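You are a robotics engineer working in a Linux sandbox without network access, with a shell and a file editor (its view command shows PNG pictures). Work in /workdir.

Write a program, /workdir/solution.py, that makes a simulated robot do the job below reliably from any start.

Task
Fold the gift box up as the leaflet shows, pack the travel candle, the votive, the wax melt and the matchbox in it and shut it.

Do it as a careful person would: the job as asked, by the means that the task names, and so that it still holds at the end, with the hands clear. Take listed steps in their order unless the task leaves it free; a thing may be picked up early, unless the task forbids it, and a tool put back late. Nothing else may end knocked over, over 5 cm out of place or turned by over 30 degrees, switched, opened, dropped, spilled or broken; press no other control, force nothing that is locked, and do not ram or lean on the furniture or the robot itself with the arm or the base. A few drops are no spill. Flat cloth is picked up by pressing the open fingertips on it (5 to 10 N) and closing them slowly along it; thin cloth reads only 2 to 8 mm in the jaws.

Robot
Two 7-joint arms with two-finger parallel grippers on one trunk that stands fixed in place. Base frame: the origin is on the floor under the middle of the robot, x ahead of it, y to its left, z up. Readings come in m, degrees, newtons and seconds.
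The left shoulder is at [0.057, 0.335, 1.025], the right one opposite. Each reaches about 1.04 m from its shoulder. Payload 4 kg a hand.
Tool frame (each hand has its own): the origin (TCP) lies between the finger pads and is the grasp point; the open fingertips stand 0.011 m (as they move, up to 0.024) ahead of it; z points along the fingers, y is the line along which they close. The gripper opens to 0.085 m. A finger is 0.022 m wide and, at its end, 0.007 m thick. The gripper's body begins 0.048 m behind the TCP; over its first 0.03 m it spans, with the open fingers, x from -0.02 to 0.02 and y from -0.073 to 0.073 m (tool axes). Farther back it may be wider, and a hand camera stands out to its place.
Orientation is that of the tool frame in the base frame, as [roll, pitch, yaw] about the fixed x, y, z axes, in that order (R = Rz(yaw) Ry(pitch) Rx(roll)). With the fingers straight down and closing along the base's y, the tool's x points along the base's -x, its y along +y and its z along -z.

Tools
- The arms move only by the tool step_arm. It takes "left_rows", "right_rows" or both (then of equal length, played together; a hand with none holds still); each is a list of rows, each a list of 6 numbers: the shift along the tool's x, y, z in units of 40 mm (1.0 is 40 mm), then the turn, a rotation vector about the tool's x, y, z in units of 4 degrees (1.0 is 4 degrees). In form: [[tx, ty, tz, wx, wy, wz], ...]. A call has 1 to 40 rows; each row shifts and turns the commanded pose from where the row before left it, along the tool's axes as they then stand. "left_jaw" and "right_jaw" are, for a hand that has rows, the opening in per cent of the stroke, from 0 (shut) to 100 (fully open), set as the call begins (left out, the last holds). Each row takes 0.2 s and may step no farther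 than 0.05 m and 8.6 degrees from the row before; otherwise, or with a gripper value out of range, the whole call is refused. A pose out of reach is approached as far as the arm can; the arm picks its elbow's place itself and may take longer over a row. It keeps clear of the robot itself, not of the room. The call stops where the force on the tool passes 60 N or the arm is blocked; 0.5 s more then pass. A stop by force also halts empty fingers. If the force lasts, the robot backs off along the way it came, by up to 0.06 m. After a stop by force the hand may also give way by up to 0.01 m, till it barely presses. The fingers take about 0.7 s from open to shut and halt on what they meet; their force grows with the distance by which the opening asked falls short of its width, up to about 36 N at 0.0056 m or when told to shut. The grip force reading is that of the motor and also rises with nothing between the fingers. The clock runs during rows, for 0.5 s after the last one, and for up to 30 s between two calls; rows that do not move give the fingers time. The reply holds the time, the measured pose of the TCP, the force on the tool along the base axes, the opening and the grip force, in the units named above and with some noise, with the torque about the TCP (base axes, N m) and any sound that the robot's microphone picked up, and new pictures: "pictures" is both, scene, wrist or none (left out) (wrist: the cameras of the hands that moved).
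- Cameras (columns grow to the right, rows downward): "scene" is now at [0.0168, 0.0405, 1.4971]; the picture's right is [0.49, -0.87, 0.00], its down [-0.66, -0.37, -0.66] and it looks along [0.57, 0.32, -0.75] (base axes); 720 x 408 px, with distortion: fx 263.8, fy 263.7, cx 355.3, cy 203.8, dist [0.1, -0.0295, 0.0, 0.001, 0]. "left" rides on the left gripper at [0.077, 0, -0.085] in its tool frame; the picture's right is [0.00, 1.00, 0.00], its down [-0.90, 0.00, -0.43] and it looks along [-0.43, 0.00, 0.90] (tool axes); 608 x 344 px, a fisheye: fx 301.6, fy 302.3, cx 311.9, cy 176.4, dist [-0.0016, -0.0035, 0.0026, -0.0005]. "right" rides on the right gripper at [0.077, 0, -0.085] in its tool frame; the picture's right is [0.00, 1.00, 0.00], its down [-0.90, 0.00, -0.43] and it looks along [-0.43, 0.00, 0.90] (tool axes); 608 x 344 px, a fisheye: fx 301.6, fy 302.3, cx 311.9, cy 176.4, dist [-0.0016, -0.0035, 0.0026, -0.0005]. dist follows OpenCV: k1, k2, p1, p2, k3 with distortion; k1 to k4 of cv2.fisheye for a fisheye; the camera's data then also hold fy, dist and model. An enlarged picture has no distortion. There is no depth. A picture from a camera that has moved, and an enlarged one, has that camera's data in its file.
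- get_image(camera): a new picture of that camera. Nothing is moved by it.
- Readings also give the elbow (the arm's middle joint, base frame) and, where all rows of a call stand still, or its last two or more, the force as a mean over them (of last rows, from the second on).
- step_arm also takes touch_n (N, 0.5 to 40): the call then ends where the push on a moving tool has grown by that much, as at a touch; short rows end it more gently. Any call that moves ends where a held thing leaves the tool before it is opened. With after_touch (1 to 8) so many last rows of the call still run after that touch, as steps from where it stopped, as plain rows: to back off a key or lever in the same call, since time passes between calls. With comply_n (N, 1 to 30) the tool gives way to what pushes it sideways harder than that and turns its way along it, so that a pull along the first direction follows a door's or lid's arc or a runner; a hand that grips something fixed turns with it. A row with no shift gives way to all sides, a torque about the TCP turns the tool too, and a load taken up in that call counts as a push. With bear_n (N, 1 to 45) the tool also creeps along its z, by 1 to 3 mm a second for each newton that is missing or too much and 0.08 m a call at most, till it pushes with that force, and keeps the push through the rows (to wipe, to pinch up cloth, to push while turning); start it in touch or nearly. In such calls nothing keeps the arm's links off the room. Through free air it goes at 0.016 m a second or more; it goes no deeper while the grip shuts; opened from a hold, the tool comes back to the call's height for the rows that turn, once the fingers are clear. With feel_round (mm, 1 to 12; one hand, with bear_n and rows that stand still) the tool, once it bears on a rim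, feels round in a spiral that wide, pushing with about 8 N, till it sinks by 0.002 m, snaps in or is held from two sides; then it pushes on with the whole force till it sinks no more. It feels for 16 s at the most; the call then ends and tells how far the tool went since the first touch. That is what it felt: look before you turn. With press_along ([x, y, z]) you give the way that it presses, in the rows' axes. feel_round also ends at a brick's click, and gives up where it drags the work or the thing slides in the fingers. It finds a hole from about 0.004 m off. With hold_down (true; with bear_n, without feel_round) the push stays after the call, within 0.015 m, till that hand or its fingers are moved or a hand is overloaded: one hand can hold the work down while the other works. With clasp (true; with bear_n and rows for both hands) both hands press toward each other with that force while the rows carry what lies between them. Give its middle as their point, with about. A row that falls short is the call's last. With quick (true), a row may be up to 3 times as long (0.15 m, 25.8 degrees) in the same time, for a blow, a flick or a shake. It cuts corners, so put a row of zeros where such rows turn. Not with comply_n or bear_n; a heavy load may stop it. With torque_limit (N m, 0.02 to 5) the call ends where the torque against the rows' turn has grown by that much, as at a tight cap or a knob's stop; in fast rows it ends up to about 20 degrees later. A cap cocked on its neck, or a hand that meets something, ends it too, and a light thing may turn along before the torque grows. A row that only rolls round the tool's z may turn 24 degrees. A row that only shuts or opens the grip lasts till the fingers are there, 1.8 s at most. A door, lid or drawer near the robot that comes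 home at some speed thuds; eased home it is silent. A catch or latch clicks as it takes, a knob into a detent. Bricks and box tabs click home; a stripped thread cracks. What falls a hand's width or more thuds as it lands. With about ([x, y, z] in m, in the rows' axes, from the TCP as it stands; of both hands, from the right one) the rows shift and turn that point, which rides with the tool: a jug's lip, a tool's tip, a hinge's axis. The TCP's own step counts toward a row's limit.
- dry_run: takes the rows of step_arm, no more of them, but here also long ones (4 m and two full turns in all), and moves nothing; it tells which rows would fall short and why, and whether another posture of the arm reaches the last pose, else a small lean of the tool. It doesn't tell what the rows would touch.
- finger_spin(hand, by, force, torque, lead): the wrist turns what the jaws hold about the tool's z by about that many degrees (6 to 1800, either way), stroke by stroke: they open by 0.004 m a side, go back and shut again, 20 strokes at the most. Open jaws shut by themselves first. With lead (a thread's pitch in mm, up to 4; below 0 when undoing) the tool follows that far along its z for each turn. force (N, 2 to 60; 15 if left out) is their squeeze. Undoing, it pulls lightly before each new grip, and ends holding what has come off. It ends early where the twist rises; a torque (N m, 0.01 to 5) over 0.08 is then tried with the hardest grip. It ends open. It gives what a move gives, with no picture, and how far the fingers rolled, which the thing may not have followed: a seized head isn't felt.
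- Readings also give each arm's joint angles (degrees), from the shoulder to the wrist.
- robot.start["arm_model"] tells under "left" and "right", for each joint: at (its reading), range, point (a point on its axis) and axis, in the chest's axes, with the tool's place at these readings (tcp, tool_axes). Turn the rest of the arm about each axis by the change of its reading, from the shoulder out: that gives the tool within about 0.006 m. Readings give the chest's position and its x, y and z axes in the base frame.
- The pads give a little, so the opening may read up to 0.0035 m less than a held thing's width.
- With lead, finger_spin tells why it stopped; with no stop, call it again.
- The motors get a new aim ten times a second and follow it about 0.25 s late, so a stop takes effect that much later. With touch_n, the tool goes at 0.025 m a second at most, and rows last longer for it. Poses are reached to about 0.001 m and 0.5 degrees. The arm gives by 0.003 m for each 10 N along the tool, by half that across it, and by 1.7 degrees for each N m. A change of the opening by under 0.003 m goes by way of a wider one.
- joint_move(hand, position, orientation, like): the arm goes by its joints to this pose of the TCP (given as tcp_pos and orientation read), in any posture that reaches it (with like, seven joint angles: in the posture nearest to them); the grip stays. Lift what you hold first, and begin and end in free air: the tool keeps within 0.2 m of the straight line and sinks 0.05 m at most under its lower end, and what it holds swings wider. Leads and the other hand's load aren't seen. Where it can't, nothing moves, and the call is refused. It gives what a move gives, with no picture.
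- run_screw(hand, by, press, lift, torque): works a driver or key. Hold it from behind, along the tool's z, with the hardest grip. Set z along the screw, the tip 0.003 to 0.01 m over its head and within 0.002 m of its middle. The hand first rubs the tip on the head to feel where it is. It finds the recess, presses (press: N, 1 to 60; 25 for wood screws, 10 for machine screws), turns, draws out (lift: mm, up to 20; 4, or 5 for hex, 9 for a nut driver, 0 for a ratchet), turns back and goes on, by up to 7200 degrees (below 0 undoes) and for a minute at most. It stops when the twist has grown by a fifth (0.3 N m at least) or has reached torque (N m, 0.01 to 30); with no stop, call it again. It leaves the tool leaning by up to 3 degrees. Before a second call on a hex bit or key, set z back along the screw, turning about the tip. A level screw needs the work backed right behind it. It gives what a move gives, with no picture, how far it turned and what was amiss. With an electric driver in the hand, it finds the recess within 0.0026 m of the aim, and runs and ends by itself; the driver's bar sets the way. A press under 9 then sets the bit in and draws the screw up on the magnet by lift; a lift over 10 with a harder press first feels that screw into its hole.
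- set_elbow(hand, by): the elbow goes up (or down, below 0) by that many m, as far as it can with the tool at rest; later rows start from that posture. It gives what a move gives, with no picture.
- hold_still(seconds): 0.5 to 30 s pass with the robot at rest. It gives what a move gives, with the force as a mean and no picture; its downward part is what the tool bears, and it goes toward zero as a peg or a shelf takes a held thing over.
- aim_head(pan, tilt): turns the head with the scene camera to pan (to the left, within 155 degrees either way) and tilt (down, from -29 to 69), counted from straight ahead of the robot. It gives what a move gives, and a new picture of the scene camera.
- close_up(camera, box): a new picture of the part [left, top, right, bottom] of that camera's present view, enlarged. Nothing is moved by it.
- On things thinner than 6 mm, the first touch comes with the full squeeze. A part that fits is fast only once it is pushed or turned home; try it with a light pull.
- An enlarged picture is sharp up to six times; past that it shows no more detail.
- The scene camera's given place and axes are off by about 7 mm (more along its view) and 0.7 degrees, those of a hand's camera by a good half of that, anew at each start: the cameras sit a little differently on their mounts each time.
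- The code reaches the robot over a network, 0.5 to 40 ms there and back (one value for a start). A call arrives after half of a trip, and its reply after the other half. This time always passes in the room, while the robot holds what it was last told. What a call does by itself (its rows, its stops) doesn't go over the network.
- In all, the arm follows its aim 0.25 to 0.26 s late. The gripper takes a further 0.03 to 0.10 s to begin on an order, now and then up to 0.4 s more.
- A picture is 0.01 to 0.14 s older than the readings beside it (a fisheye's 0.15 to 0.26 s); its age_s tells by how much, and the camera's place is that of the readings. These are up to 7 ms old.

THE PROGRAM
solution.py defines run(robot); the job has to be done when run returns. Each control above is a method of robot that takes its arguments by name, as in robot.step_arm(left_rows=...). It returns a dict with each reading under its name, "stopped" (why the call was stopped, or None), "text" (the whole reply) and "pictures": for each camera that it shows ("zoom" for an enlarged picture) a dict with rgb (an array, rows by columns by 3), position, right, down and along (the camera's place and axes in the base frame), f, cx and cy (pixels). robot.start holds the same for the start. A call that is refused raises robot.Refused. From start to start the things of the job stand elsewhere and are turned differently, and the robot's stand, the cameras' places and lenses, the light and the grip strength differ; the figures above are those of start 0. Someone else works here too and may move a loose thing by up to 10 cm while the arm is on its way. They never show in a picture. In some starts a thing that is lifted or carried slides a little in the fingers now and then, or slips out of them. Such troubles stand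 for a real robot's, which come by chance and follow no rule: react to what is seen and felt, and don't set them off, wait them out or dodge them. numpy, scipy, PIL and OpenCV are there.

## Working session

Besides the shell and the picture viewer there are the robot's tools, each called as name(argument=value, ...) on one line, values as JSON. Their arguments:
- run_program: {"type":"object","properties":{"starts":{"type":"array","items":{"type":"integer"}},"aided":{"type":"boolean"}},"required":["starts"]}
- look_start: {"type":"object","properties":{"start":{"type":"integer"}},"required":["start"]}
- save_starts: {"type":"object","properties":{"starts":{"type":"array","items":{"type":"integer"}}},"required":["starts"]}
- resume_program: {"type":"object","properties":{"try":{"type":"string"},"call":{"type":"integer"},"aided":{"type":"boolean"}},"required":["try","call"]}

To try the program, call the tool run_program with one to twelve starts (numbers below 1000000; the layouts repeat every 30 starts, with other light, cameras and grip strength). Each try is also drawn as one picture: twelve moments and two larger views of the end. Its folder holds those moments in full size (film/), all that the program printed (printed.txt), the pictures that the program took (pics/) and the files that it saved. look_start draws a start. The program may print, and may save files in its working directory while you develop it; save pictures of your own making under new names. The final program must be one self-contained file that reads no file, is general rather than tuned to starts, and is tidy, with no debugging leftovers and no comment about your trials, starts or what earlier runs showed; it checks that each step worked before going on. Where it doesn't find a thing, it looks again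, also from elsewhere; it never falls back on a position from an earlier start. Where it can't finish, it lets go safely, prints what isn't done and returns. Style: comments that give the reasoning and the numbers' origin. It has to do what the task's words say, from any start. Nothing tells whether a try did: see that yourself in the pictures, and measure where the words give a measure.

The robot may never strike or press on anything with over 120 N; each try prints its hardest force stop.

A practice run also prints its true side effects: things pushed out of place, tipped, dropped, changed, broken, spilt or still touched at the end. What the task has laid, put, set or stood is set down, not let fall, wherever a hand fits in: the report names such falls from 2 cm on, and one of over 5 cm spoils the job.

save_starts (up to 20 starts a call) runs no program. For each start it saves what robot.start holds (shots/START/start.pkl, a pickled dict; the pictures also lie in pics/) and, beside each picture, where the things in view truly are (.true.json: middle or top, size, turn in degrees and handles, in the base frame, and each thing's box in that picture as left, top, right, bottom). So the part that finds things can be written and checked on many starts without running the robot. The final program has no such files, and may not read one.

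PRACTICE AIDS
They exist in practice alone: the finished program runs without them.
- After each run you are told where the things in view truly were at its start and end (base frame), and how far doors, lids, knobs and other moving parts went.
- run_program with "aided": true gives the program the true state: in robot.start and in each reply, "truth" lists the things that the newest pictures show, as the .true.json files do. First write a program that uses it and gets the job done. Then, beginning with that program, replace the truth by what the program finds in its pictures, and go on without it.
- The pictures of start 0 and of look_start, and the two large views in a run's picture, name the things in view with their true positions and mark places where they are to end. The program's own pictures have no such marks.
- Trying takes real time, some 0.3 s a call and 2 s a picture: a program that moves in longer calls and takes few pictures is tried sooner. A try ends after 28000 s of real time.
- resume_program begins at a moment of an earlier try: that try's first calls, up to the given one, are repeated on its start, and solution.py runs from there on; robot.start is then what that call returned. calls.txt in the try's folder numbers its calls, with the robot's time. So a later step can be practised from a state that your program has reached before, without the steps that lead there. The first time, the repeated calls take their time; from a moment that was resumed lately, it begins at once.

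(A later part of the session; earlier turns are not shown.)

run_program(starts=[222,252,201,202,204,205,206,207,209,217,225,226])

```text
start 222: the program ran to its end; ended at 948 s after 576 calls; force stops 0; side effects: none; picture: runs/087_start222/film.png
truly, at the start (base frame, m): gift box middle [0.518, -0.535, 0.741], turned 82.0 degrees; travel candle middle [0.515, -0.25, 0.753], turned 88.0 degrees; gift box inside top [0.516, -0.534, 0.743], turned 82.0 degrees; votive middle [0.682, -0.762, 0.754], turned 87.0 degrees; wax melt middle [0.473, -0.338, 0.749], turned 124.0 degrees; matchbox middle [0.461, -0.757, 0.748], turned -167.0 degrees; gift box back wall middle [0.437, -0.523, 0.741], turned to -0.0 degrees (shut 90.0, open 0.0); gift box lid middle [0.361, -0.512, 0.741], turned to -0.0 degrees (shut 90.0, open 0.0); gift box right back ear middle [0.45, -0.435, 0.741], turned to 0.0 degrees (shut 90.0, open 0.0); gift box left back ear middle [0.425, -0.611, 0.741], turned to 0.0 degrees (shut 90.0, open 0.0); gift box right lid wing middle [0.37, -0.433, 0.741], turned to 0.0 degrees (shut 90.0, open 0.0); gift box right side middle [0.53, -0.446, 0.741], turned to 0.0 degrees (shut 90.0, open 0.0); gift box left lid wing middle [0.347, -0.591, 0.741], turned to 0.0 degrees (shut 90.0, open 0.0); gift box left side middle [0.505, -0.623, 0.741], turned to 0.0 degrees (shut 90.0, open 0.0); gift box lid flap middle [0.29, -0.502, 0.741], turned to -0.0 degrees (shut 90.0, open 0.0); gift box front wall middle [0.599, -0.546, 0.741], turned to -0.0 degrees (shut 90.0, open 0.0)
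truly, at the end (base frame, m): gift box middle [0.482, -0.22, 0.741], turned -165.0 degrees; gift box inside top [0.482, -0.222, 0.743], turned -165.0 degrees; gift box wall top middle [0.466, -0.161, 0.777], turned to 87.5 degrees (shut 90.0, open 0.0); gift box lid middle [0.484, -0.227, 0.775], turned to 95.3 degrees (shut 90.0, open 0.0); gift box front wall middle [0.465, -0.158, 0.759], turned to 89.1 degrees (shut 90.0, open 0.0); gift box lid flap middle [0.468, -0.169, 0.761], turned to 83.5 degrees (shut 90.0, open 0.0); gift box inner wall middle [0.467, -0.165, 0.76], turned to 91.3 degrees (shut 90.0, open 0.0); gift box right lid wing middle [0.419, -0.242, 0.762], turned to 92.9 degrees (shut 90.0, open 0.0); gift box right front ear middle [0.417, -0.174, 0.759], turned to 89.4 degrees (shut 90.0, open 0.0); gift box left side middle [0.551, -0.202, 0.759], turned to 89.6 degrees (shut 90.0, open 0.0); gift box right side middle [0.412, -0.238, 0.759], turned to 89.2 degrees (shut 90.0, open 0.0); gift box back wall middle [0.498, -0.283, 0.759], turned to 85.9 degrees (shut 90.0, open 0.0); gift box right back ear middle [0.447, -0.292, 0.759], turned to 89.3 degrees (shut 90.0, open 0.0)
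truly, parts that move: gift box back wall turns from 90 (shut) to 0 (open) degrees: -0 at the start, -0.1 to 90.8 on the way, 85.9 at the end; gift box lid turns from 90 (shut) to 0 (open) degrees: -0 at the start, -0.1 to 95.3 on the way, 95.3 at the end; gift box right back ear turns from 90 (shut) to 0 (open) degrees: 0 at the start, -78.9 to 172.1 on the way, 89.3 at the end; gift box left back ear turns from 90 (shut) to 0 (open) degrees: 0 at the start, -78.9 to 172 on the way, 91.3 at the end; gift box right lid wing turns from 90 (shut) to 0 (open) degrees: 0 at the start, 0 to 172 on the way, 92.9 at the end; gift box right side turns from 90 (shut) to 0 (open) degrees: 0 at the start, 0 to 161.4 on the way, 89.2 at the end; gift box left lid wing turns from 90 (shut) to 0 (open) degrees: 0 at the start, 0 to 172 on the way, 91.4 at the end; gift box left side turns from 90 (shut) to 0 (open) degrees: 0 at the start, 0 to 161.5 on the way, 89.6 at the end

start 252: the program ran to its end; ended at 974 s after 593 calls; force stops 0; side effects: none; picture: runs/087_start252/film.png
truly, at the start (base frame, m): gift box middle [0.517, -0.535, 0.741], turned 82.0 degrees; travel candle middle [0.514, -0.251, 0.753], turned 88.0 degrees; gift box inside top [0.516, -0.535, 0.743], turned 82.0 degrees; votive middle [0.681, -0.762, 0.754], turned 87.0 degrees; wax melt middle [0.472, -0.338, 0.749], turned 124.0 degrees; matchbox middle [0.46, -0.757, 0.748], turned -167.0 degrees; gift box back wall middle [0.437, -0.523, 0.741], turned to -0.0 degrees (shut 90.0, open 0.0); gift box left back ear middle [0.425, -0.611, 0.741], turned to 0.0 degrees (shut 90.0, open 0.0); gift box left side middle [0.505, -0.623, 0.741], turned to 0.0 degrees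 (shut 90.0, open 0.0); gift box lid middle [0.361, -0.512, 0.741], turned to -0.0 degrees (shut 90.0, open 0.0); gift box left lid wing middle [0.347, -0.591, 0.741], turned to 0.0 degrees (shut 90.0, open 0.0); gift box right back ear middle [0.45, -0.436, 0.741], turned to 0.0 degrees (shut 90.0, open 0.0); gift box right lid wing middle [0.37, -0.433, 0.741], turned to 0.0 degrees (shut 90.0, open 0.0); gift box right side middle [0.53, -0.447, 0.741], turned to 0.0 degrees (shut 90.0, open 0.0); gift box lid flap middle [0.289, -0.502, 0.741], turned to -0.0 degrees (shut 90.0, open 0.0); gift box front wall middle [0.598, -0.547, 0.741], turned to -0.0 degrees (shut 90.0, open 0.0)
truly, at the end (base frame, m): gift box middle [0.484, -0.209, 0.741], turned -163.0 degrees; gift box inside top [0.484, -0.21, 0.743], turned -163.0 degrees; gift box lid middle [0.486, -0.214, 0.776], turned to 91.6 degrees (shut 90.0, open 0.0); gift box wall top middle [0.467, -0.15, 0.777], turned to 88.2 degrees (shut 90.0, open 0.0); gift box lid flap middle [0.469, -0.157, 0.761], turned to 88.3 degrees (shut 90.0, open 0.0); gift box front wall middle [0.466, -0.147, 0.759], turned to 89.1 degrees (shut 90.0, open 0.0); gift box inner wall middle [0.468, -0.154, 0.759], turned to 90.6 degrees (shut 90.0, open 0.0); gift box right lid wing middle [0.421, -0.231, 0.763], turned to 92.8 degrees (shut 90.0, open 0.0); gift box right front ear middle [0.418, -0.165, 0.759], turned to 89.4 degrees (shut 90.0, open 0.0); gift box left side middle [0.553, -0.188, 0.759], turned to 88.8 degrees (shut 90.0, open 0.0); gift box right side middle [0.415, -0.229, 0.759], turned to 89.2 degrees (shut 90.0, open 0.0); gift box back wall middle [0.502, -0.27, 0.759], turned to 89.3 degrees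 (shut 90.0, open 0.0); gift box right back ear middle [0.452, -0.281, 0.759], turned to 91.3 degrees (shut 90.0, open 0.0)
truly, parts that move: gift box back wall turns from 90 (shut) to 0 (open) degrees: -0 at the start, -0.3 to 90.8 on the way, 89.3 at the end; gift box left back ear turns from 90 (shut) to 0 (open) degrees: 0 at the start, -78.9 to 172.1 on the way, 89.4 at the end; gift box left side turns from 90 (shut) to 0 (open) degrees: 0 at the start, 0 to 161.7 on the way, 88.8 at the end; gift box lid turns from 90 (shut) to 0 (open) degrees: -0 at the start, -0.1 to 91.6 on the way, 91.6 at the end; gift box left lid wing turns from 90 (shut) to 0 (open) degrees: 0 at the start, 0 to 172 on the way, 91.8 at the end; gift box right back ear turns from 90 (shut) to 0 (open) degrees: 0 at the start, -78.9 to 172.1 on the way, 91.3 at the end; gift box right lid wing turns from 90 (shut) to 0 (open) degrees: 0 at the start, 0 to 172 on the way, 92.8 at the end; gift box right side turns from 90 (shut) to 0 (open) degrees: 0 at the start, 0 to 161.5 on the way, 89.2 at the end

start 201: the program ran to its end; ended at 919 s after 613 calls; force stops 2, the hardest at 71 N; side effects: none; picture: runs/087_start201/film.png
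truly, at the start (base frame, m): gift box middle [0.409, 0.006, 0.741], turned -106.0 degrees; travel candle middle [0.415, 0.31, 0.753], turned -98.0 degrees; gift box inside top [0.411, 0.006, 0.743], turned -106.0 degrees; votive middle [0.319, -0.151, 0.754], turned -151.0 degrees; wax melt middle [0.568, 0.146, 0.749], turned -34.0 degrees; matchbox middle [0.492, -0.265, 0.748], turned 69.0 degrees; gift box right lid wing middle [0.541, -0.115, 0.741], turned to 0.0 degrees (shut 90.0, open 0.0); gift box right back ear middle [0.462, -0.102, 0.741], turned to 0.0 degrees (shut 90.0, open 0.0); heart note shelf middle [0.428, -0.393, 0.748], turned 0.0 degrees; gift box right side middle [0.384, -0.08, 0.741], turned to 0.0 degrees (shut 90.0, open 0.0); gift box lid middle [0.561, -0.038, 0.741], turned to -0.0 degrees (shut 90.0, open 0.0); gift box back wall middle [0.488, -0.017, 0.741], turned to -0.0 degrees (shut 90.0, open 0.0); gift box lid flap middle [0.631, -0.058, 0.741], turned to 0.0 degrees (shut 90.0, open 0.0); leaflet middle [0.759, -0.093, 0.873], turned -87.0 degrees; gift box left side middle [0.434, 0.092, 0.741], turned to 0.0 degrees (shut 90.0, open 0.0); gift box left back ear middle [0.512, 0.069, 0.741], turned to 0.0 degrees (shut 90.0, open 0.0)
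truly, at the end (base frame, m): gift box middle [0.412, 0.12, 0.741], turned -160.0 degrees; gift box inside top [0.413, 0.119, 0.743], turned -160.0 degrees; gift box wall top middle [0.391, 0.177, 0.777], turned to 89.0 degrees (shut 90.0, open 0.0); gift box lid middle [0.414, 0.115, 0.775], turned to 92.2 degrees (shut 90.0, open 0.0); gift box left front ear middle [0.438, 0.195, 0.759], turned to 89.4 degrees (shut 90.0, open 0.0); gift box lid flap middle [0.393, 0.17, 0.761], turned to 87.6 degrees (shut 90.0, open 0.0); gift box front wall middle [0.39, 0.18, 0.759], turned to 89.1 degrees (shut 90.0, open 0.0); gift box inner wall middle [0.392, 0.174, 0.759], turned to 89.8 degrees (shut 90.0, open 0.0); gift box right lid wing middle [0.351, 0.094, 0.763], turned to 91.1 degrees (shut 90.0, open 0.0); gift box left lid wing middle [0.476, 0.14, 0.763], turned to 92.2 degrees (shut 90.0, open 0.0); gift box right side middle [0.345, 0.095, 0.759], turned to 88.8 degrees (shut 90.0, open 0.0); gift box left side middle [0.479, 0.145, 0.759], turned to 89.1 degrees (shut 90.0, open 0.0); gift box back wall middle [0.435, 0.06, 0.759], turned to 89.0 degrees (shut 90.0, open 0.0); gift box left back ear middle [0.482, 0.082, 0.759], turned to 91.2 degrees (shut 90.0, open 0.0); leaflet middle [0.759, -0.093, 0.873], turned -87.0 degrees
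truly, parts that move: gift box right lid wing turns from 90 (shut) to 0 (open) degrees: 0 at the start, 0 to 172 on the way, 91.1 at the end; gift box right back ear turns from 90 (shut) to 0 (open) degrees: 0 at the start, -8.9 to 172.1 on the way, 90.2 at the end; gift box right side turns from 90 (shut) to 0 (open) degrees: 0 at the start, 0 to 137.4 on the way, 88.8 at the end; gift box lid turns from 90 (shut) to 0 (open) degrees: -0 at the start, -0.3 to 92.2 on the way, 92.2 at the end; gift box back wall turns from 90 (shut) to 0 (open) degrees: -0 at the start, -0.3 to 90.9 on the way, 89 at the end; gift box lid flap turns from 90 (shut) to 0 (open) degrees: 0 at the start, 0 to 119.5 on the way, 87.6 at the end; gift box left side turns from 90 (shut) to 0 (open) degrees: 0 at the start, 0 to 161.8 on the way, 89.1 at the end; gift box left back ear turns from 90 (shut) to 0 (open) degrees: 0 at the start, -78.9 to 172.1 on the way, 91.2 at the end

start 202: the program ran to its end; ended at 872 s after 542 calls; force stops 0; side effects: none; picture: runs/087_start202/film.png
truly, at the start (base frame, m): gift box middle [0.616, -0.135, 0.741], turned -19.0 degrees; travel candle middle [0.455, -0.039, 0.753], turned 155.0 degrees; gift box inside top [0.617, -0.134, 0.743], turned -19.0 degrees; votive middle [0.879, -0.185, 0.754], turned 146.0 degrees; wax melt middle [0.516, 0.137, 0.749], turned -83.0 degrees; matchbox middle [0.872, -0.321, 0.748], turned 5.0 degrees; gift box inner wall middle [0.577, -0.252, 0.741], turned to 0.0 degrees (shut 90.0, open 0.0); gift box wall top middle [0.583, -0.232, 0.741], turned to 0.0 degrees (shut 90.0, open 0.0); gift box front wall middle [0.59, -0.213, 0.741], turned to -0.0 degrees (shut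 90.0, open 0.0); gift box left front ear middle [0.506, -0.184, 0.741], turned to 0.0 degrees (shut 90.0, open 0.0); gift box left lid wing middle [0.592, 0.043, 0.741], turned to 0.0 degrees (shut 90.0, open 0.0); gift box right front ear middle [0.674, -0.241, 0.741], turned to 0.0 degrees (shut 90.0, open 0.0); gift box left back ear middle [0.558, -0.03, 0.741], turned to 0.0 degrees (shut 90.0, open 0.0); gift box lid middle [0.667, 0.015, 0.741], turned to -0.0 degrees (shut 90.0, open 0.0); gift box lid flap middle [0.69, 0.083, 0.741], turned to 0.0 degrees (shut 90.0, open 0.0); gift box back wall middle [0.642, -0.058, 0.741], turned to -0.0 degrees (shut 90.0, open 0.0)
truly, at the end (base frame, m): gift box middle [0.51, -0.049, 0.741], turned 14.0 degrees; gift box inside top [0.509, -0.048, 0.743], turned 14.0 degrees; gift box lid middle [0.508, -0.043, 0.776], turned to 93.6 degrees (shut 90.0, open 0.0); gift box wall top middle [0.525, -0.108, 0.777], turned to 90.2 degrees (shut 90.0, open 0.0); gift box lid flap middle [0.523, -0.1, 0.762], turned to 85.5 degrees (shut 90.0, open 0.0); gift box right front ear middle [0.574, -0.096, 0.759], turned to 89.4 degrees (shut 90.0, open 0.0); gift box front wall middle [0.525, -0.112, 0.759], turned to 89.1 degrees (shut 90.0, open 0.0); gift box inner wall middle [0.524, -0.105, 0.759], turned to 88.7 degrees (shut 90.0, open 0.0); gift box right lid wing middle [0.573, -0.028, 0.763], turned to 91.6 degrees (shut 90.0, open 0.0); gift box left lid wing middle [0.444, -0.061, 0.763], turned to 92.3 degrees (shut 90.0, open 0.0); gift box right side middle [0.579, -0.031, 0.759], turned to 88.9 degrees (shut 90.0, open 0.0); gift box left side middle [0.44, -0.067, 0.759], turned to 88.9 degrees (shut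 90.0, open 0.0); gift box back wall middle [0.493, 0.014, 0.759], turned to 86.9 degrees (shut 90.0, open 0.0); gift box right back ear middle [0.545, 0.023, 0.759], turned to 89.1 degrees (shut 90.0, open 0.0); gift box left back ear middle [0.444, -0.003, 0.759], turned to 89.1 degrees (shut 90.0, open 0.0); leaflet middle [0.833, 0.217, 0.873], turned -34.0 degrees
truly, parts that move: gift box inner wall turns from 90 (shut) to 0 (open) degrees: 0 at the start, 0 to 109 on the way, 88.7 at the end; gift box wall top turns from 90 (shut) to 0 (open) degrees: 0 at the start, 0 to 97.5 on the way, 90.2 at the end; gift box front wall turns from 90 (shut) to 0 (open) degrees: -0 at the start, -0 to 90.2 on the way, 89.1 at the end; gift box left front ear turns from 90 (shut) to 0 (open) degrees: 0 at the start, -78.9 to 172 on the way, 89.4 at the end; gift box left lid wing turns from 90 (shut) to 0 (open) degrees: 0 at the start, 0 to 172 on the way, 92.3 at the end; gift box right front ear turns from 90 (shut) to 0 (open) degrees: 0 at the start, -78.9 to 172.1 on the way, 89.4 at the end; gift box left back ear turns from 90 (shut) to 0 (open) degrees: 0 at the start, -78.9 to 172.1 on the way, 89.1 at the end; gift box lid turns from 90 (shut) to 0 (open) degrees: -0 at the start, -0 to 93.6 on the way, 93.6 at the end

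start 204: the program ran to its end; ended at 795 s after 498 calls; force stops 0; side effects: none; picture: runs/087_start204/film.png
truly, at the start (base frame, m): gift box middle [0.493, -0.399, 0.741], turned 70.0 degrees; travel candle middle [0.451, -0.096, 0.753], turned 66.0 degrees; gift box inside top [0.491, -0.399, 0.743], turned 70.0 degrees; votive middle [0.377, -0.608, 0.754], turned 61.0 degrees; wax melt middle [0.63, -0.209, 0.749], turned 70.0 degrees; matchbox middle [0.577, -0.591, 0.748], turned -73.0 degrees; gift box left back ear middle [0.386, -0.454, 0.741], turned to 0.0 degrees (shut 90.0, open 0.0); gift box left side middle [0.462, -0.483, 0.741], turned to 0.0 degrees (shut 90.0, open 0.0); gift box left lid wing middle [0.315, -0.418, 0.741], turned to 0.0 degrees (shut 90.0, open 0.0); gift box back wall middle [0.416, -0.371, 0.741], turned to -0.0 degrees (shut 90.0, open 0.0); gift box lid middle [0.345, -0.344, 0.741], turned to -0.0 degrees (shut 90.0, open 0.0); gift box left front ear middle [0.539, -0.511, 0.741], turned to 0.0 degrees (shut 90.0, open 0.0); gift box front wall middle [0.57, -0.428, 0.741], turned to -0.0 degrees (shut 90.0, open 0.0); gift box right back ear middle [0.448, -0.288, 0.741], turned to 0.0 degrees (shut 90.0, open 0.0); gift box lid flap middle [0.277, -0.319, 0.741], turned to 0.0 degrees (shut 90.0, open 0.0); gift box wall top middle [0.589, -0.435, 0.741], turned to -0.0 degrees (shut 90.0, open 0.0)
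truly, at the end (base frame, m): gift box middle [0.476, -0.227, 0.741], turned 0.0 degrees; gift box inside top [0.476, -0.225, 0.743], turned 0.0 degrees; gift box wall top middle [0.476, -0.288, 0.777], turned to 87.9 degrees (shut 90.0, open 0.0); gift box lid middle [0.476, -0.222, 0.775], turned to 91.3 degrees (shut 90.0, open 0.0); gift box right front ear middle [0.526, -0.288, 0.759], turned to 89.4 degrees (shut 90.0, open 0.0); gift box lid flap middle [0.476, -0.281, 0.761], turned to 88.8 degrees (shut 90.0, open 0.0); gift box front wall middle [0.476, -0.291, 0.759], turned to 89.1 degrees (shut 90.0, open 0.0); gift box inner wall middle [0.476, -0.284, 0.759], turned to 90.9 degrees (shut 90.0, open 0.0); gift box left lid wing middle [0.41, -0.224, 0.763], turned to 92.7 degrees (shut 90.0, open 0.0); gift box right lid wing middle [0.543, -0.225, 0.763], turned to 91.9 degrees (shut 90.0, open 0.0); gift box left side middle [0.404, -0.227, 0.759], turned to 88.8 degrees (shut 90.0, open 0.0); gift box right side middle [0.548, -0.228, 0.759], turned to 88.8 degrees (shut 90.0, open 0.0); gift box back wall middle [0.476, -0.163, 0.759], turned to 89.8 degrees (shut 90.0, open 0.0); gift box left back ear middle [0.425, -0.166, 0.759], turned to 89.4 degrees (shut 90.0, open 0.0); gift box right back ear middle [0.528, -0.167, 0.759], turned to 89.4 degrees (shut 90.0, open 0.0); leaflet middle [0.831, -0.286, 0.873], turned -78.0 degrees
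truly, parts that move: gift box left back ear turns from 90 (shut) to 0 (open) degrees: 0 at the start, -78.9 to 172.1 on the way, 89.4 at the end; gift box left side turns from 90 (shut) to 0 (open) degrees: 0 at the start, 0 to 161.6 on the way, 88.8 at the end; gift box left lid wing turns from 90 (shut) to 0 (open) degrees: 0 at the start, 0 to 172 on the way, 92.7 at the end; gift box back wall turns from 90 (shut) to 0 (open) degrees: -0 at the start, -0 to 90.9 on the way, 89.8 at the end; gift box lid turns from 90 (shut) to 0 (open) degrees: -0 at the start, -0 to 91.3 on the way, 91.3 at the end; gift box left front ear turns from 90 (shut) to 0 (open) degrees: 0 at the start, -78.9 to 172.1 on the way, 89.4 at the end; gift box front wall turns from 90 (shut) to 0 (open) degrees: -0 at the start, -0.2 to 90.1 on the way, 89.1 at the end; gift box right back ear turns from 90 (shut) to 0 (open) degrees: 0 at the start, -78.9 to 172.1 on the way, 89.4 at the end

start 205: the program ran to its end; ended at 40 s after 17 calls; force stops 0; side effects: none; picture: runs/087_start205/film.png
truly, at the start (base frame, m): gift box middle [0.524, 0.028, 0.741], turned -124.0 degrees; travel candle middle [0.581, 0.212, 0.753], turned -178.0 degrees; gift box inside top [0.525, 0.027, 0.743], turned -124.0 degrees; votive middle [0.835, -0.075, 0.754], turned -161.0 degrees; wax melt middle [0.625, 0.303, 0.749], turned 128.0 degrees; matchbox middle [0.76, 0.126, 0.748], turned -130.0 degrees; gift box right back ear middle [0.541, -0.091, 0.741], turned to 0.0 degrees (shut 90.0, open 0.0); gift box right lid wing middle [0.612, -0.129, 0.741], turned to 0.0 degrees (shut 90.0, open 0.0); gift box left front ear middle [0.506, 0.147, 0.741], turned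 to 0.0 degrees (shut 90.0, open 0.0); gift box right side middle [0.474, -0.046, 0.741], turned to 0.0 degrees (shut 90.0, open 0.0); gift box back wall middle [0.591, -0.019, 0.741], turned to -0.0 degrees (shut 90.0, open 0.0); gift box lid middle [0.655, -0.062, 0.741], turned to -0.0 degrees (shut 90.0, open 0.0); gift box left side middle [0.574, 0.101, 0.741], turned to 0.0 degrees (shut 90.0, open 0.0); gift box right front ear middle [0.406, 0.0, 0.741], turned to 0.0 degrees (shut 90.0, open 0.0); gift box lid flap middle [0.714, -0.102, 0.741], turned to 0.0 degrees (shut 90.0, open 0.0); gift box inner wall middle [0.422, 0.097, 0.741], turned to 0.0 degrees (shut 90.0, open 0.0)
truly, at the end (base frame, m): gift box middle [0.524, 0.028, 0.741], turned -124.0 degrees; travel candle middle [0.581, 0.212, 0.753], turned -178.0 degrees; gift box inside top [0.525, 0.027, 0.743], turned -124.0 degrees; votive middle [0.835, -0.075, 0.754], turned -161.0 degrees; wax melt middle [0.625, 0.303, 0.749], turned 128.0 degrees; matchbox middle [0.76, 0.126, 0.748], turned -130.0 degrees; gift box left side middle [0.574, 0.101, 0.741], turned to 0.0 degrees (shut 90.0, open 0.0); gift box front wall middle [0.456, 0.074, 0.742], turned to 0.0 degrees (shut 90.0, open 0.0); gift box left front ear middle [0.506, 0.147, 0.742], turned to 0.0 degrees (shut 90.0, open 0.0); gift box wall top middle [0.439, 0.086, 0.742], turned to 0.0 degrees (shut 90.0, open 0.0); gift box back wall middle [0.592, -0.019, 0.741], turned to 0.0 degrees (shut 90.0, open 0.0); gift box left back ear middle [0.641, 0.055, 0.741], turned to 0.0 degrees (shut 90.0, open 0.0); gift box inner wall middle [0.422, 0.097, 0.742], turned to 0.0 degrees (shut 90.0, open 0.0); gift box right side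 middle [0.474, -0.046, 0.741], turned to 0.0 degrees (shut 90.0, open 0.0); gift box right front ear middle [0.406, 0.001, 0.741], turned to 0.0 degrees (shut 90.0, open 0.0); gift box right back ear middle [0.541, -0.091, 0.741], turned to 0.0 degrees (shut 90.0, open 0.0)
truly, parts that move: gift box right back ear turns from 90 (shut) to 0 (open) degrees: 0 at the start, 0 to 0 on the way, 0 at the end; gift box right lid wing turns from 90 (shut) to 0 (open) degrees: 0 at the start, 0 to 0 on the way, 0 at the end; gift box left front ear turns from 90 (shut) to 0 (open) degrees: 0 at the start, 0 to 0 on the way, 0 at the end; gift box right side turns from 90 (shut) to 0 (open) degrees: 0 at the start, 0 to 0 on the way, 0 at the end; gift box back wall turns from 90 (shut) to 0 (open) degrees: -0 at the start, -0 to -0 on the way, 0 at the end; gift box lid turns from 90 (shut) to 0 (open) degrees: -0 at the start, -0 to -0 on the way, -0 at the end; gift box left side turns from 90 (shut) to 0 (open) degrees: 0 at the start, 0 to 0 on the way, 0 at the end; gift box right front ear turns from 90 (shut) to 0 (open) degrees: 0 at the start, 0 to 0 on the way, 0 at the end
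Stopped: felt no table under the blank. Not done: fold up the right side; fold up the left side; turn in the right ears; turn in the left ears; fold the front wall over and lock it; raise the back wall; lay the lid back; fold up the flap; fold up the right wing; fold up the left wing; stand the lid up again; pack the travel candle; pack the votive; pack the wax melt; pack the matchbox; shut the lid.

start 206: the program ran to its end; ended at 837 s after 514 calls; force stops 0; side effects: none; picture: runs/087_start206/film.png
truly, at the start (base frame, m): gift box middle [0.375, -0.012, 0.741], turned -99.0 degrees; travel candle middle [0.308, 0.265, 0.753], turned 127.0 degrees; gift box inside top [0.377, -0.012, 0.743], turned -99.0 degrees; votive middle [0.597, -0.191, 0.754], turned 64.0 degrees; wax melt middle [0.476, 0.244, 0.749], turned 118.0 degrees; matchbox middle [0.36, -0.221, 0.748], turned 154.0 degrees; gift box right lid wing middle [0.522, -0.115, 0.741], turned to 0.0 degrees (shut 90.0, open 0.0); gift box left back ear middle [0.469, 0.064, 0.741], turned to 0.0 degrees (shut 90.0, open 0.0); gift box right back ear middle [0.442, -0.112, 0.741], turned to 0.0 degrees (shut 90.0, open 0.0); gift box left lid wing middle [0.546, 0.043, 0.741], turned to 0.0 degrees (shut 90.0, open 0.0); gift box left side middle [0.389, 0.077, 0.741], turned to 0.0 degrees (shut 90.0, open 0.0); gift box right side middle [0.362, -0.1, 0.741], turned to 0.0 degrees (shut 90.0, open 0.0); heart note shelf middle [0.478, -0.443, 0.748], turned 0.0 degrees; gift box lid middle [0.532, -0.035, 0.741], turned to -0.0 degrees (shut 90.0, open 0.0); gift box back wall middle [0.456, -0.024, 0.741], turned to -0.0 degrees (shut 90.0, open 0.0); gift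 box lid flap middle [0.603, -0.046, 0.741], turned to 0.0 degrees (shut 90.0, open 0.0)
truly, at the end (base frame, m): gift box middle [0.441, 0.056, 0.741], turned -163.0 degrees; gift box inside top [0.441, 0.054, 0.743], turned -163.0 degrees; gift box wall top middle [0.423, 0.114, 0.776], turned to 91.2 degrees (shut 90.0, open 0.0); gift box lid middle [0.443, 0.05, 0.775], turned to 93.6 degrees (shut 90.0, open 0.0); gift box left front ear middle [0.471, 0.129, 0.759], turned to 89.4 degrees (shut 90.0, open 0.0); gift box lid flap middle [0.425, 0.106, 0.761], turned to 85.7 degrees (shut 90.0, open 0.0); gift box front wall middle [0.422, 0.117, 0.759], turned to 89.1 degrees (shut 90.0, open 0.0); gift box inner wall middle [0.424, 0.11, 0.759], turned to 87.6 degrees (shut 90.0, open 0.0); gift box left lid wing middle [0.506, 0.071, 0.763], turned to 92.1 degrees (shut 90.0, open 0.0); gift box right lid wing middle [0.378, 0.032, 0.763], turned to 91.7 degrees (shut 90.0, open 0.0); gift box left side middle [0.509, 0.077, 0.759], turned to 88.9 degrees (shut 90.0, open 0.0); gift box right side middle [0.372, 0.035, 0.759], turned to 89.0 degrees (shut 90.0, open 0.0); gift box back wall middle [0.46, -0.006, 0.759], turned to 87.5 degrees (shut 90.0, open 0.0); gift box left back ear middle [0.508, 0.013, 0.759], turned to 89.2 degrees (shut 90.0, open 0.0); leaflet middle [0.8, 0.013, 0.873], turned -81.0 degrees
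truly, parts that move: gift box right lid wing turns from 90 (shut) to 0 (open) degrees: 0 at the start, 0 to 172 on the way, 91.7 at the end; gift box left back ear turns from 90 (shut) to 0 (open) degrees: 0 at the start, -78.9 to 172 on the way, 89.2 at the end; gift box right back ear turns from 90 (shut) to 0 (open) degrees: 0 at the start, -78.9 to 172 on the way, 91.2 at the end; gift box left lid wing turns from 90 (shut) to 0 (open) degrees: 0 at the start, 0 to 172 on the way, 92.1 at the end; gift box left side turns from 90 (shut) to 0 (open) degrees: 0 at the start, 0 to 161.8 on the way, 88.9 at the end; gift box right side turns from 90 (shut) to 0 (open) degrees: 0 at the start, 0 to 161.9 on the way, 89 at the end; gift box lid turns from 90 (shut) to 0 (open) degrees: -0 at the start, -0.1 to 93.6 on the way, 93.6 at the end; gift box back wall turns from 90 (shut) to 0 (open) degrees: -0 at the start, -0 to 91 on the way, 87.5 at the end

start 207: the program ran to its end; ended at 827 s after 514 calls; force stops 0; side effects: none; picture: runs/087_start207/film.png
truly, at the start (base frame, m): gift box middle [0.46, -0.287, 0.741], turned -98.0 degrees; travel candle middle [0.495, -0.128, 0.753], turned 59.0 degrees; gift box inside top [0.462, -0.288, 0.743], turned -98.0 degrees; votive middle [0.458, -0.564, 0.754], turned -138.0 degrees; wax melt middle [0.347, -0.124, 0.749], turned 96.0 degrees; matchbox middle [0.415, -0.639, 0.748], turned 140.0 degrees; gift box right front ear middle [0.367, -0.364, 0.741], turned to 0.0 degrees (shut 90.0, open 0.0); gift box right side middle [0.448, -0.376, 0.741], turned to 0.0 degrees (shut 90.0, open 0.0); gift box right back ear middle [0.528, -0.387, 0.741], turned to 0.0 degrees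 (shut 90.0, open 0.0); gift box left side middle [0.473, -0.199, 0.741], turned to 0.0 degrees (shut 90.0, open 0.0); gift box left front ear middle [0.392, -0.188, 0.741], turned to 0.0 degrees (shut 90.0, open 0.0); gift box left back ear middle [0.553, -0.211, 0.741], turned to 0.0 degrees (shut 90.0, open 0.0); gift box front wall middle [0.379, -0.276, 0.741], turned to -0.0 degrees (shut 90.0, open 0.0); gift box wall top middle [0.359, -0.273, 0.741], turned to 0.0 degrees (shut 90.0, open 0.0); gift box inner wall middle [0.338, -0.27, 0.741], turned to 0.0 degrees (shut 90.0, open 0.0); gift box right lid wing middle [0.608, -0.389, 0.741], turned to 0.0 degrees (shut 90.0, open 0.0)
truly, at the end (base frame, m): gift box middle [0.472, -0.11, 0.741], turned -179.0 degrees; gift box inside top [0.472, -0.112, 0.743], turned -179.0 degrees; gift box wall top middle [0.471, -0.049, 0.777], turned to 89.6 degrees (shut 90.0, open 0.0); gift box lid middle [0.472, -0.118, 0.776], turned to 94.9 degrees (shut 90.0, open 0.0); gift box lid flap middle [0.471, -0.058, 0.762], turned to 83.9 degrees (shut 90.0, open 0.0); gift box left front ear middle [0.521, -0.048, 0.759], turned to 89.4 degrees (shut 90.0, open 0.0); gift box front wall middle [0.471, -0.046, 0.759], turned to 89.1 degrees (shut 90.0, open 0.0); gift box inner wall middle [0.471, -0.053, 0.759], turned to 89.3 degrees (shut 90.0, open 0.0); gift box left lid wing middle [0.539, -0.114, 0.763], turned to 91.6 degrees (shut 90.0, open 0.0); gift box right lid wing middle [0.405, -0.117, 0.763], turned to 91.3 degrees (shut 90.0, open 0.0); gift box left side middle [0.544, -0.109, 0.759], turned to 89.0 degrees (shut 90.0, open 0.0); gift box right side middle [0.4, -0.112, 0.759], turned to 89.0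 degrees (shut 90.0, open 0.0); gift box back wall middle [0.473, -0.176, 0.759], turned to 85.8 degrees (shut 90.0, open 0.0); gift box left back ear middle [0.525, -0.17, 0.759], turned to 89.1 degrees (shut 90.0, open 0.0); leaflet middle [0.806, -0.349, 0.873], turned -89.0 degrees
truly, parts that move: gift box right front ear turns from 90 (shut) to 0 (open) degrees: 0 at the start, -78.9 to 172.1 on the way, 89.4 at the end; gift box right side turns from 90 (shut) to 0 (open) degrees: 0 at the start, 0 to 161.9 on the way, 89 at the end; gift box right back ear turns from 90 (shut) to 0 (open) degrees: 0 at the start, -78.9 to 172 on the way, 91.7 at the end; gift box left side turns from 90 (shut) to 0 (open) degrees: 0 at the start, 0 to 161.4 on the way, 89 at the end; gift box left front ear turns from 90 (shut) to 0 (open) degrees: 0 at the start, -78.9 to 172.1 on the way, 89.4 at the end; gift box left back ear turns from 90 (shut) to 0 (open) degrees: 0 at the start, -78.9 to 172 on the way, 89.1 at the end; gift box front wall turns from 90 (shut) to 0 (open) degrees: -0 at the start, -0 to 90.8 on the way, 89.1 at the end; gift box wall top turns from 90 (shut) to 0 (open) degrees: 0 at the start, 0 to 92.1 on the way, 89.6 at the end

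start 209: the program ran to its end; ended at 962 s after 594 calls; force stops 0; side effects: none; picture: runs/087_start209/film.png
truly, at the start (base frame, m): gift box middle [0.44, -0.395, 0.741], turned -83.0 degrees; travel candle middle [0.447, -0.169, 0.753], turned -39.0 degrees; gift box inside top [0.442, -0.394, 0.743], turned -83.0 degrees; votive middle [0.534, -0.69, 0.754], turned 133.0 degrees; wax melt middle [0.319, -0.129, 0.749], turned 129.0 degrees; matchbox middle [0.393, -0.595, 0.748], turned -170.0 degrees; gift box right side middle [0.451, -0.483, 0.741], turned to 0.0 degrees (shut 90.0, open 0.0); gift box right back ear middle [0.531, -0.473, 0.741], turned to 0.0 degrees (shut 90.0, open 0.0); gift box right front ear middle [0.369, -0.493, 0.741], turned to 0.0 degrees (shut 90.0, open 0.0); gift box right lid wing middle [0.609, -0.454, 0.741], turned to 0.0 degrees (shut 90.0, open 0.0); gift box back wall middle [0.521, -0.385, 0.741], turned to -0.0 degrees (shut 90.0, open 0.0); gift box front wall middle [0.359, -0.405, 0.741], turned to -0.0 degrees (shut 90.0, open 0.0); gift box wall top middle [0.338, -0.407, 0.741], turned to 0.0 degrees (shut 90.0, open 0.0); gift box lid middle [0.597, -0.375, 0.741], turned to -0.0 degrees (shut 90.0, open 0.0); gift box inner wall middle [0.318, -0.41, 0.741], turned to 0.0 degrees (shut 90.0, open 0.0); gift box left side middle [0.429, -0.306, 0.741], turned to 0.0 degrees (shut 90.0, open 0.0)
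truly, at the end (base frame, m): gift box middle [0.476, -0.072, 0.741], turned -165.0 degrees; gift box inside top [0.476, -0.074, 0.743], turned -165.0 degrees; gift box lid middle [0.478, -0.079, 0.776], turned to 94.3 degrees (shut 90.0, open 0.0); gift box wall top middle [0.46, -0.013, 0.777], turned to 88.3 degrees (shut 90.0, open 0.0); gift box lid flap middle [0.462, -0.021, 0.763], turned to 84.4 degrees (shut 90.0, open 0.0); gift box left front ear middle [0.508, 0.0, 0.759], turned to 89.4 degrees (shut 90.0, open 0.0); gift box front wall middle [0.459, -0.01, 0.759], turned to 89.1 degrees (shut 90.0, open 0.0); gift box inner wall middle [0.461, -0.017, 0.759], turned to 90.5 degrees (shut 90.0, open 0.0); gift box left lid wing middle [0.541, -0.059, 0.764], turned to 91.6 degrees (shut 90.0, open 0.0); gift box right lid wing middle [0.413, -0.094, 0.764], turned to 92.2 degrees (shut 90.0, open 0.0); gift box right front ear middle [0.411, -0.026, 0.759], turned to 89.4 degrees (shut 90.0, open 0.0); gift box left side middle [0.545, -0.053, 0.759], turned to 89.2 degrees (shut 90.0, open 0.0); gift box right side middle [0.406, -0.091, 0.759], turned to 89.0 degrees (shut 90.0, open 0.0); gift box back wall middle [0.493, -0.135, 0.759], turned to 85.7 degrees (shut 90.0, open 0.0); gift box left back ear middle [0.541, -0.117, 0.759], turned to 89.2 degrees (shut 90.0, open 0.0)
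truly, parts that move: gift box right side turns from 90 (shut) to 0 (open) degrees: 0 at the start, 0 to 161.8 on the way, 89 at the end; gift box right back ear turns from 90 (shut) to 0 (open) degrees: 0 at the start, -78.9 to 172 on the way, 92.2 at the end; gift box right front ear turns from 90 (shut) to 0 (open) degrees: 0 at the start, -78.9 to 172.1 on the way, 89.4 at the end; gift box right lid wing turns from 90 (shut) to 0 (open) degrees: 0 at the start, 0 to 172 on the way, 92.2 at the end; gift box back wall turns from 90 (shut) to 0 (open) degrees: -0 at the start, -0.1 to 90.9 on the way, 85.7 at the end; gift box front wall turns from 90 (shut) to 0 (open) degrees: -0 at the start, -0 to 90.7 on the way, 89.1 at the end; gift box wall top turns from 90 (shut) to 0 (open) degrees: 0 at the start, 0 to 91.1 on the way, 88.3 at the end; gift box lid turns from 90 (shut) to 0 (open) degrees: -0 at the start, -0 to 94.3 on the way, 94.3 at the end

start 217: the program ran to its end; ended at 872 s after 553 calls; force stops 1, the hardest at 62 N; side effects: none; picture: runs/087_start217/film.png
truly, at the start (base frame, m): gift box middle [0.468, -0.329, 0.741], turned -123.0 degrees; travel candle middle [0.459, -0.051, 0.753], turned 59.0 degrees; gift box inside top [0.469, -0.33, 0.743], turned -123.0 degrees; votive middle [0.45, -0.491, 0.754], turned 63.0 degrees; wax melt middle [0.523, -0.175, 0.749], turned 116.0 degrees; matchbox middle [0.505, -0.639, 0.748], turned -107.0 degrees; gift box right lid wing middle [0.558, -0.483, 0.741], turned to 0.0 degrees (shut 90.0, open 0.0); gift box right back ear middle [0.487, -0.447, 0.741], turned to 0.0 degrees (shut 90.0, open 0.0); heart note shelf middle [0.478, -0.743, 0.748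], turned 0.0 degrees; gift box left front ear middle [0.448, -0.209, 0.741], turned to 0.0 degrees (shut 90.0, open 0.0); gift box left side middle [0.517, -0.254, 0.741], turned to 0.0 degrees (shut 90.0, open 0.0); gift box right side middle [0.419, -0.403, 0.741], turned to 0.0 degrees (shut 90.0, open 0.0); gift box lid middle [0.6, -0.416, 0.741], turned to -0.0 degrees (shut 90.0, open 0.0); gift box lid flap middle [0.66, -0.455, 0.741], turned to 0.0 degrees (shut 90.0, open 0.0); gift box back wall middle [0.536, -0.374, 0.741], turned to -0.0 degrees (shut 90.0, open 0.0); gift box left back ear middle [0.584, -0.299, 0.741], turned to 0.0 degrees (shut 90.0, open 0.0)
truly, at the end (base frame, m): gift box middle [0.426, -0.106, 0.741], turned -178.0 degrees; gift box inside top [0.426, -0.108, 0.743], turned -178.0 degrees; gift box wall top middle [0.424, -0.045, 0.777], turned to 89.0 degrees (shut 90.0, open 0.0); gift box lid middle [0.426, -0.112, 0.775], turned to 93.7 degrees (shut 90.0, open 0.0); gift box left front ear middle [0.475, -0.044, 0.759], turned to 89.4 degrees (shut 90.0, open 0.0); gift box lid flap middle [0.424, -0.053, 0.761], turned to 85.5 degrees (shut 90.0, open 0.0); gift box front wall middle [0.424, -0.042, 0.759], turned to 89.1 degrees (shut 90.0, open 0.0); gift box inner wall middle [0.424, -0.049, 0.759], turned to 89.9 degrees (shut 90.0, open 0.0); gift box right lid wing middle [0.359, -0.112, 0.763], turned to 92.1 degrees (shut 90.0, open 0.0); gift box left side middle [0.497, -0.104, 0.759], turned to 89.0 degrees (shut 90.0, open 0.0); gift box right side middle [0.354, -0.108, 0.759], turned to 89.0 degrees (shut 90.0, open 0.0); gift box back wall middle [0.427, -0.171, 0.759], turned to 87.3 degrees (shut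 90.0, open 0.0); gift box left back ear middle [0.479, -0.165, 0.759], turned to 89.2 degrees (shut 90.0, open 0.0)
truly, parts that move: gift box right lid wing turns from 90 (shut) to 0 (open) degrees: 0 at the start, 0 to 172 on the way, 92.1 at the end; gift box right back ear turns from 90 (shut) to 0 (open) degrees: 0 at the start, -78.9 to 172 on the way, 91.7 at the end; gift box left front ear turns from 90 (shut) to 0 (open) degrees: 0 at the start, -78.9 to 172 on the way, 89.4 at the end; gift box left side turns from 90 (shut) to 0 (open) degrees: 0 at the start, 0 to 161.3 on the way, 89 at the end; gift box right side turns from 90 (shut) to 0 (open) degrees: 0 at the start, 0 to 161.9 on the way, 89 at the end; gift box lid turns from 90 (shut) to 0 (open) degrees: -0 at the start, -0.1 to 93.7 on the way, 93.7 at the end; gift box lid flap turns from 90 (shut) to 0 (open) degrees: 0 at the start, 0 to 122.5 on the way, 85.5 at the end; gift box back wall turns from 90 (shut) to 0 (open) degrees: -0 at the start, -0.3 to 90.9 on the way, 87.3 at the end

start 225: the program ran to its end; ended at 955 s after 601 calls; force stops 0; side effects: none; picture: runs/087_start225/film.png
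truly, at the start (base frame, m): gift box middle [0.452, -0.317, 0.741], turned 89.0 degrees; travel candle middle [0.42, -0.503, 0.753], turned 100.0 degrees; gift box inside top [0.45, -0.317, 0.743], turned 89.0 degrees; votive middle [0.583, -0.587, 0.754], turned -131.0 degrees; wax melt middle [0.412, -0.145, 0.749], turned -58.0 degrees; matchbox middle [0.339, -0.566, 0.748], turned 13.0 degrees; heart note shelf middle [0.478, -0.793, 0.748], turned 0.0 degrees; gift box right back ear middle [0.373, -0.227, 0.741], turned to 0.0 degrees (shut 90.0, open 0.0); gift box right side middle [0.454, -0.228, 0.741], turned to 0.0 degrees (shut 90.0, open 0.0); gift box left side middle [0.45, -0.407, 0.741], turned to 0.0 degrees (shut 90.0, open 0.0); gift box right lid wing middle [0.293, -0.234, 0.741], turned to 0.0 degrees (shut 90.0, open 0.0); gift box left back ear middle [0.369, -0.404, 0.741], turned to 0.0 degrees (shut 90.0, open 0.0); gift box left front ear middle [0.532, -0.408, 0.741], turned to 0.0 degrees (shut 90.0, open 0.0); gift box right front ear middle [0.536, -0.231, 0.741], turned to 0.0 degrees (shut 90.0, open 0.0); base note shelf middle [0.478, -0.869, 0.748], turned 0.0 degrees; gift box left lid wing middle [0.289, -0.393, 0.741], turned to 0.0 degrees (shut 90.0, open 0.0)
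truly, at the end (base frame, m): gift box middle [0.475, -0.072, 0.741], turned -165.0 degrees; gift box inside top [0.475, -0.074, 0.743], turned -165.0 degrees; gift box lid middle [0.476, -0.078, 0.775], turned to 93.1 degrees (shut 90.0, open 0.0); gift box wall top middle [0.459, -0.013, 0.777], turned to 89.0 degrees (shut 90.0, open 0.0); gift box left front ear middle [0.507, 0.0, 0.759], turned to 89.4 degrees (shut 90.0, open 0.0); gift box front wall middle [0.458, -0.01, 0.759], turned to 89.1 degrees (shut 90.0, open 0.0); gift box lid flap middle [0.461, -0.021, 0.761], turned to 86.5 degrees (shut 90.0, open 0.0); gift box inner wall middle [0.46, -0.017, 0.759], turned to 89.9 degrees (shut 90.0, open 0.0); gift box left lid wing middle [0.54, -0.058, 0.762], turned to 92.7 degrees (shut 90.0, open 0.0); gift box right lid wing middle [0.411, -0.093, 0.762], turned to 91.1 degrees (shut 90.0, open 0.0); gift box right front ear middle [0.41, -0.027, 0.759], turned to 89.4 degrees (shut 90.0, open 0.0); gift box left side middle [0.544, -0.053, 0.759], turned to 89.0 degrees (shut 90.0, open 0.0); gift box right side middle [0.405, -0.091, 0.759], turned to 89.0 degrees (shut 90.0, open 0.0); gift box back wall middle [0.491, -0.134, 0.759], turned to 88.2 degrees (shut 90.0, open 0.0); gift box left back ear middle [0.54, -0.117, 0.759], turned to 90.8 degrees (shut 90.0, open 0.0)
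truly, parts that move: gift box right back ear turns from 90 (shut) to 0 (open) degrees: 0 at the start, -78.9 to 172.1 on the way, 92.4 at the end; gift box right side turns from 90 (shut) to 0 (open) degrees: 0 at the start, 0 to 161.5 on the way, 89 at the end; gift box left side turns from 90 (shut) to 0 (open) degrees: 0 at the start, 0 to 161.7 on the way, 89 at the end; gift box right lid wing turns from 90 (shut) to 0 (open) degrees: 0 at the start, 0 to 172 on the way, 91.1 at the end; gift box left back ear turns from 90 (shut) to 0 (open) degrees: 0 at the start, -78.8 to 172 on the way, 90.8 at the end; gift box left front ear turns from 90 (shut) to 0 (open) degrees: 0 at the start, -78.9 to 172.1 on the way, 89.4 at the end; gift box right front ear turns from 90 (shut) to 0 (open) degrees: 0 at the start, -78.9 to 172 on the way, 89.4 at the end; gift box left lid wing turns from 90 (shut) to 0 (open) degrees: 0 at the start, 0 to 172 on the way, 92.7 at the end

start 226: the program ran to its end; ended at 925 s after 573 calls; force stops 0; side effects: none; picture: runs/087_start226/film.png
truly, at the start (base frame, m): gift box middle [0.456, -0.418, 0.741], turned 96.0 degrees; travel candle middle [0.476, -0.083, 0.753], turned -140.0 degrees; gift box inside top [0.454, -0.418, 0.743], turned 96.0 degrees; votive middle [0.431, -0.674, 0.754], turned -178.0 degrees; wax melt middle [0.511, -0.243, 0.749], turned 7.0 degrees; matchbox middle [0.509, -0.615, 0.748], turned 134.0 degrees; gift box left back ear middle [0.385, -0.515, 0.741], turned to 0.0 degrees (shut 90.0, open 0.0); gift box left side middle [0.465, -0.506, 0.741], turned to 0.0 degrees (shut 90.0, open 0.0); gift box left lid wing middle [0.305, -0.514, 0.741], turned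 to 0.0 degrees (shut 90.0, open 0.0); gift box left front ear middle [0.547, -0.497, 0.741], turned to 0.0 degrees (shut 90.0, open 0.0); gift box back wall middle [0.374, -0.427, 0.741], turned to -0.0 degrees (shut 90.0, open 0.0); gift box lid middle [0.298, -0.435, 0.741], turned to -0.0 degrees (shut 90.0, open 0.0); heart note shelf middle [0.478, -0.793, 0.748], turned 0.0 degrees; gift box front wall middle [0.537, -0.409, 0.741], turned to -0.0 degrees (shut 90.0, open 0.0); gift box wall top middle [0.558, -0.407, 0.741], turned to -0.0 degrees (shut 90.0, open 0.0); gift box lid flap middle [0.227, -0.443, 0.741], turned to -0.0 degrees (shut 90.0, open 0.0)
truly, at the end (base frame, m): gift box middle [0.4, -0.069, 0.741], turned -165.0 degrees; gift box inside top [0.4, -0.071, 0.743], turned -165.0 degrees; gift box lid middle [0.402, -0.076, 0.776], turned to 94.7 degrees (shut 90.0, open 0.0); gift box wall top middle [0.384, -0.01, 0.777], turned to 90.0 degrees (shut 90.0, open 0.0); gift box left front ear middle [0.433, 0.003, 0.759], turned to 89.4 degrees (shut 90.0, open 0.0); gift box lid flap middle [0.386, -0.018, 0.762], turned to 84.0 degrees (shut 90.0, open 0.0); gift box front wall middle [0.383, -0.007, 0.759], turned to 89.1 degrees (shut 90.0, open 0.0); gift box inner wall middle [0.385, -0.014, 0.759], turned to 88.9 degrees (shut 90.0, open 0.0); gift box left lid wing middle [0.466, -0.057, 0.763], turned to 91.5 degrees (shut 90.0, open 0.0); gift box right lid wing middle [0.337, -0.091, 0.763], turned to 91.5 degrees (shut 90.0, open 0.0); gift box left side middle [0.469, -0.051, 0.759], turned to 89.0 degrees (shut 90.0, open 0.0); gift box right front ear middle [0.335, -0.023, 0.759], turned to 89.4 degrees (shut 90.0,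 open 0.0); gift box right side middle [0.33, -0.087, 0.759], turned to 89.0 degrees (shut 90.0, open 0.0); gift box back wall middle [0.416, -0.132, 0.759], turned to 85.7 degrees (shut 90.0, open 0.0); gift box left back ear middle [0.465, -0.115, 0.759], turned to 89.0 degrees (shut 90.0, open 0.0)
truly, parts that move: gift box left back ear turns from 90 (shut) to 0 (open) degrees: 0 at the start, -78.9 to 172 on the way, 89 at the end; gift box left side turns from 90 (shut) to 0 (open) degrees: 0 at the start, 0 to 161.7 on the way, 89 at the end; gift box left lid wing turns from 90 (shut) to 0 (open) degrees: 0 at the start, 0 to 172 on the way, 91.5 at the end; gift box left front ear turns from 90 (shut) to 0 (open) degrees: 0 at the start, -78.9 to 172 on the way, 89.4 at the end; gift box back wall turns from 90 (shut) to 0 (open) degrees: -0 at the start, -0.2 to 90.9 on the way, 85.7 at the end; gift box lid turns from 90 (shut) to 0 (open) degrees: -0 at the start, -0.1 to 94.7 on the way, 94.7 at the end; gift box front wall turns from 90 (shut) to 0 (open) degrees: -0 at the start, -0 to 90.8 on the way, 89.1 at the end; gift box wall top turns from 90 (shut) to 0 (open) degrees: -0 at the start, -0 to 92.6 on the way, 90 at the end
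```

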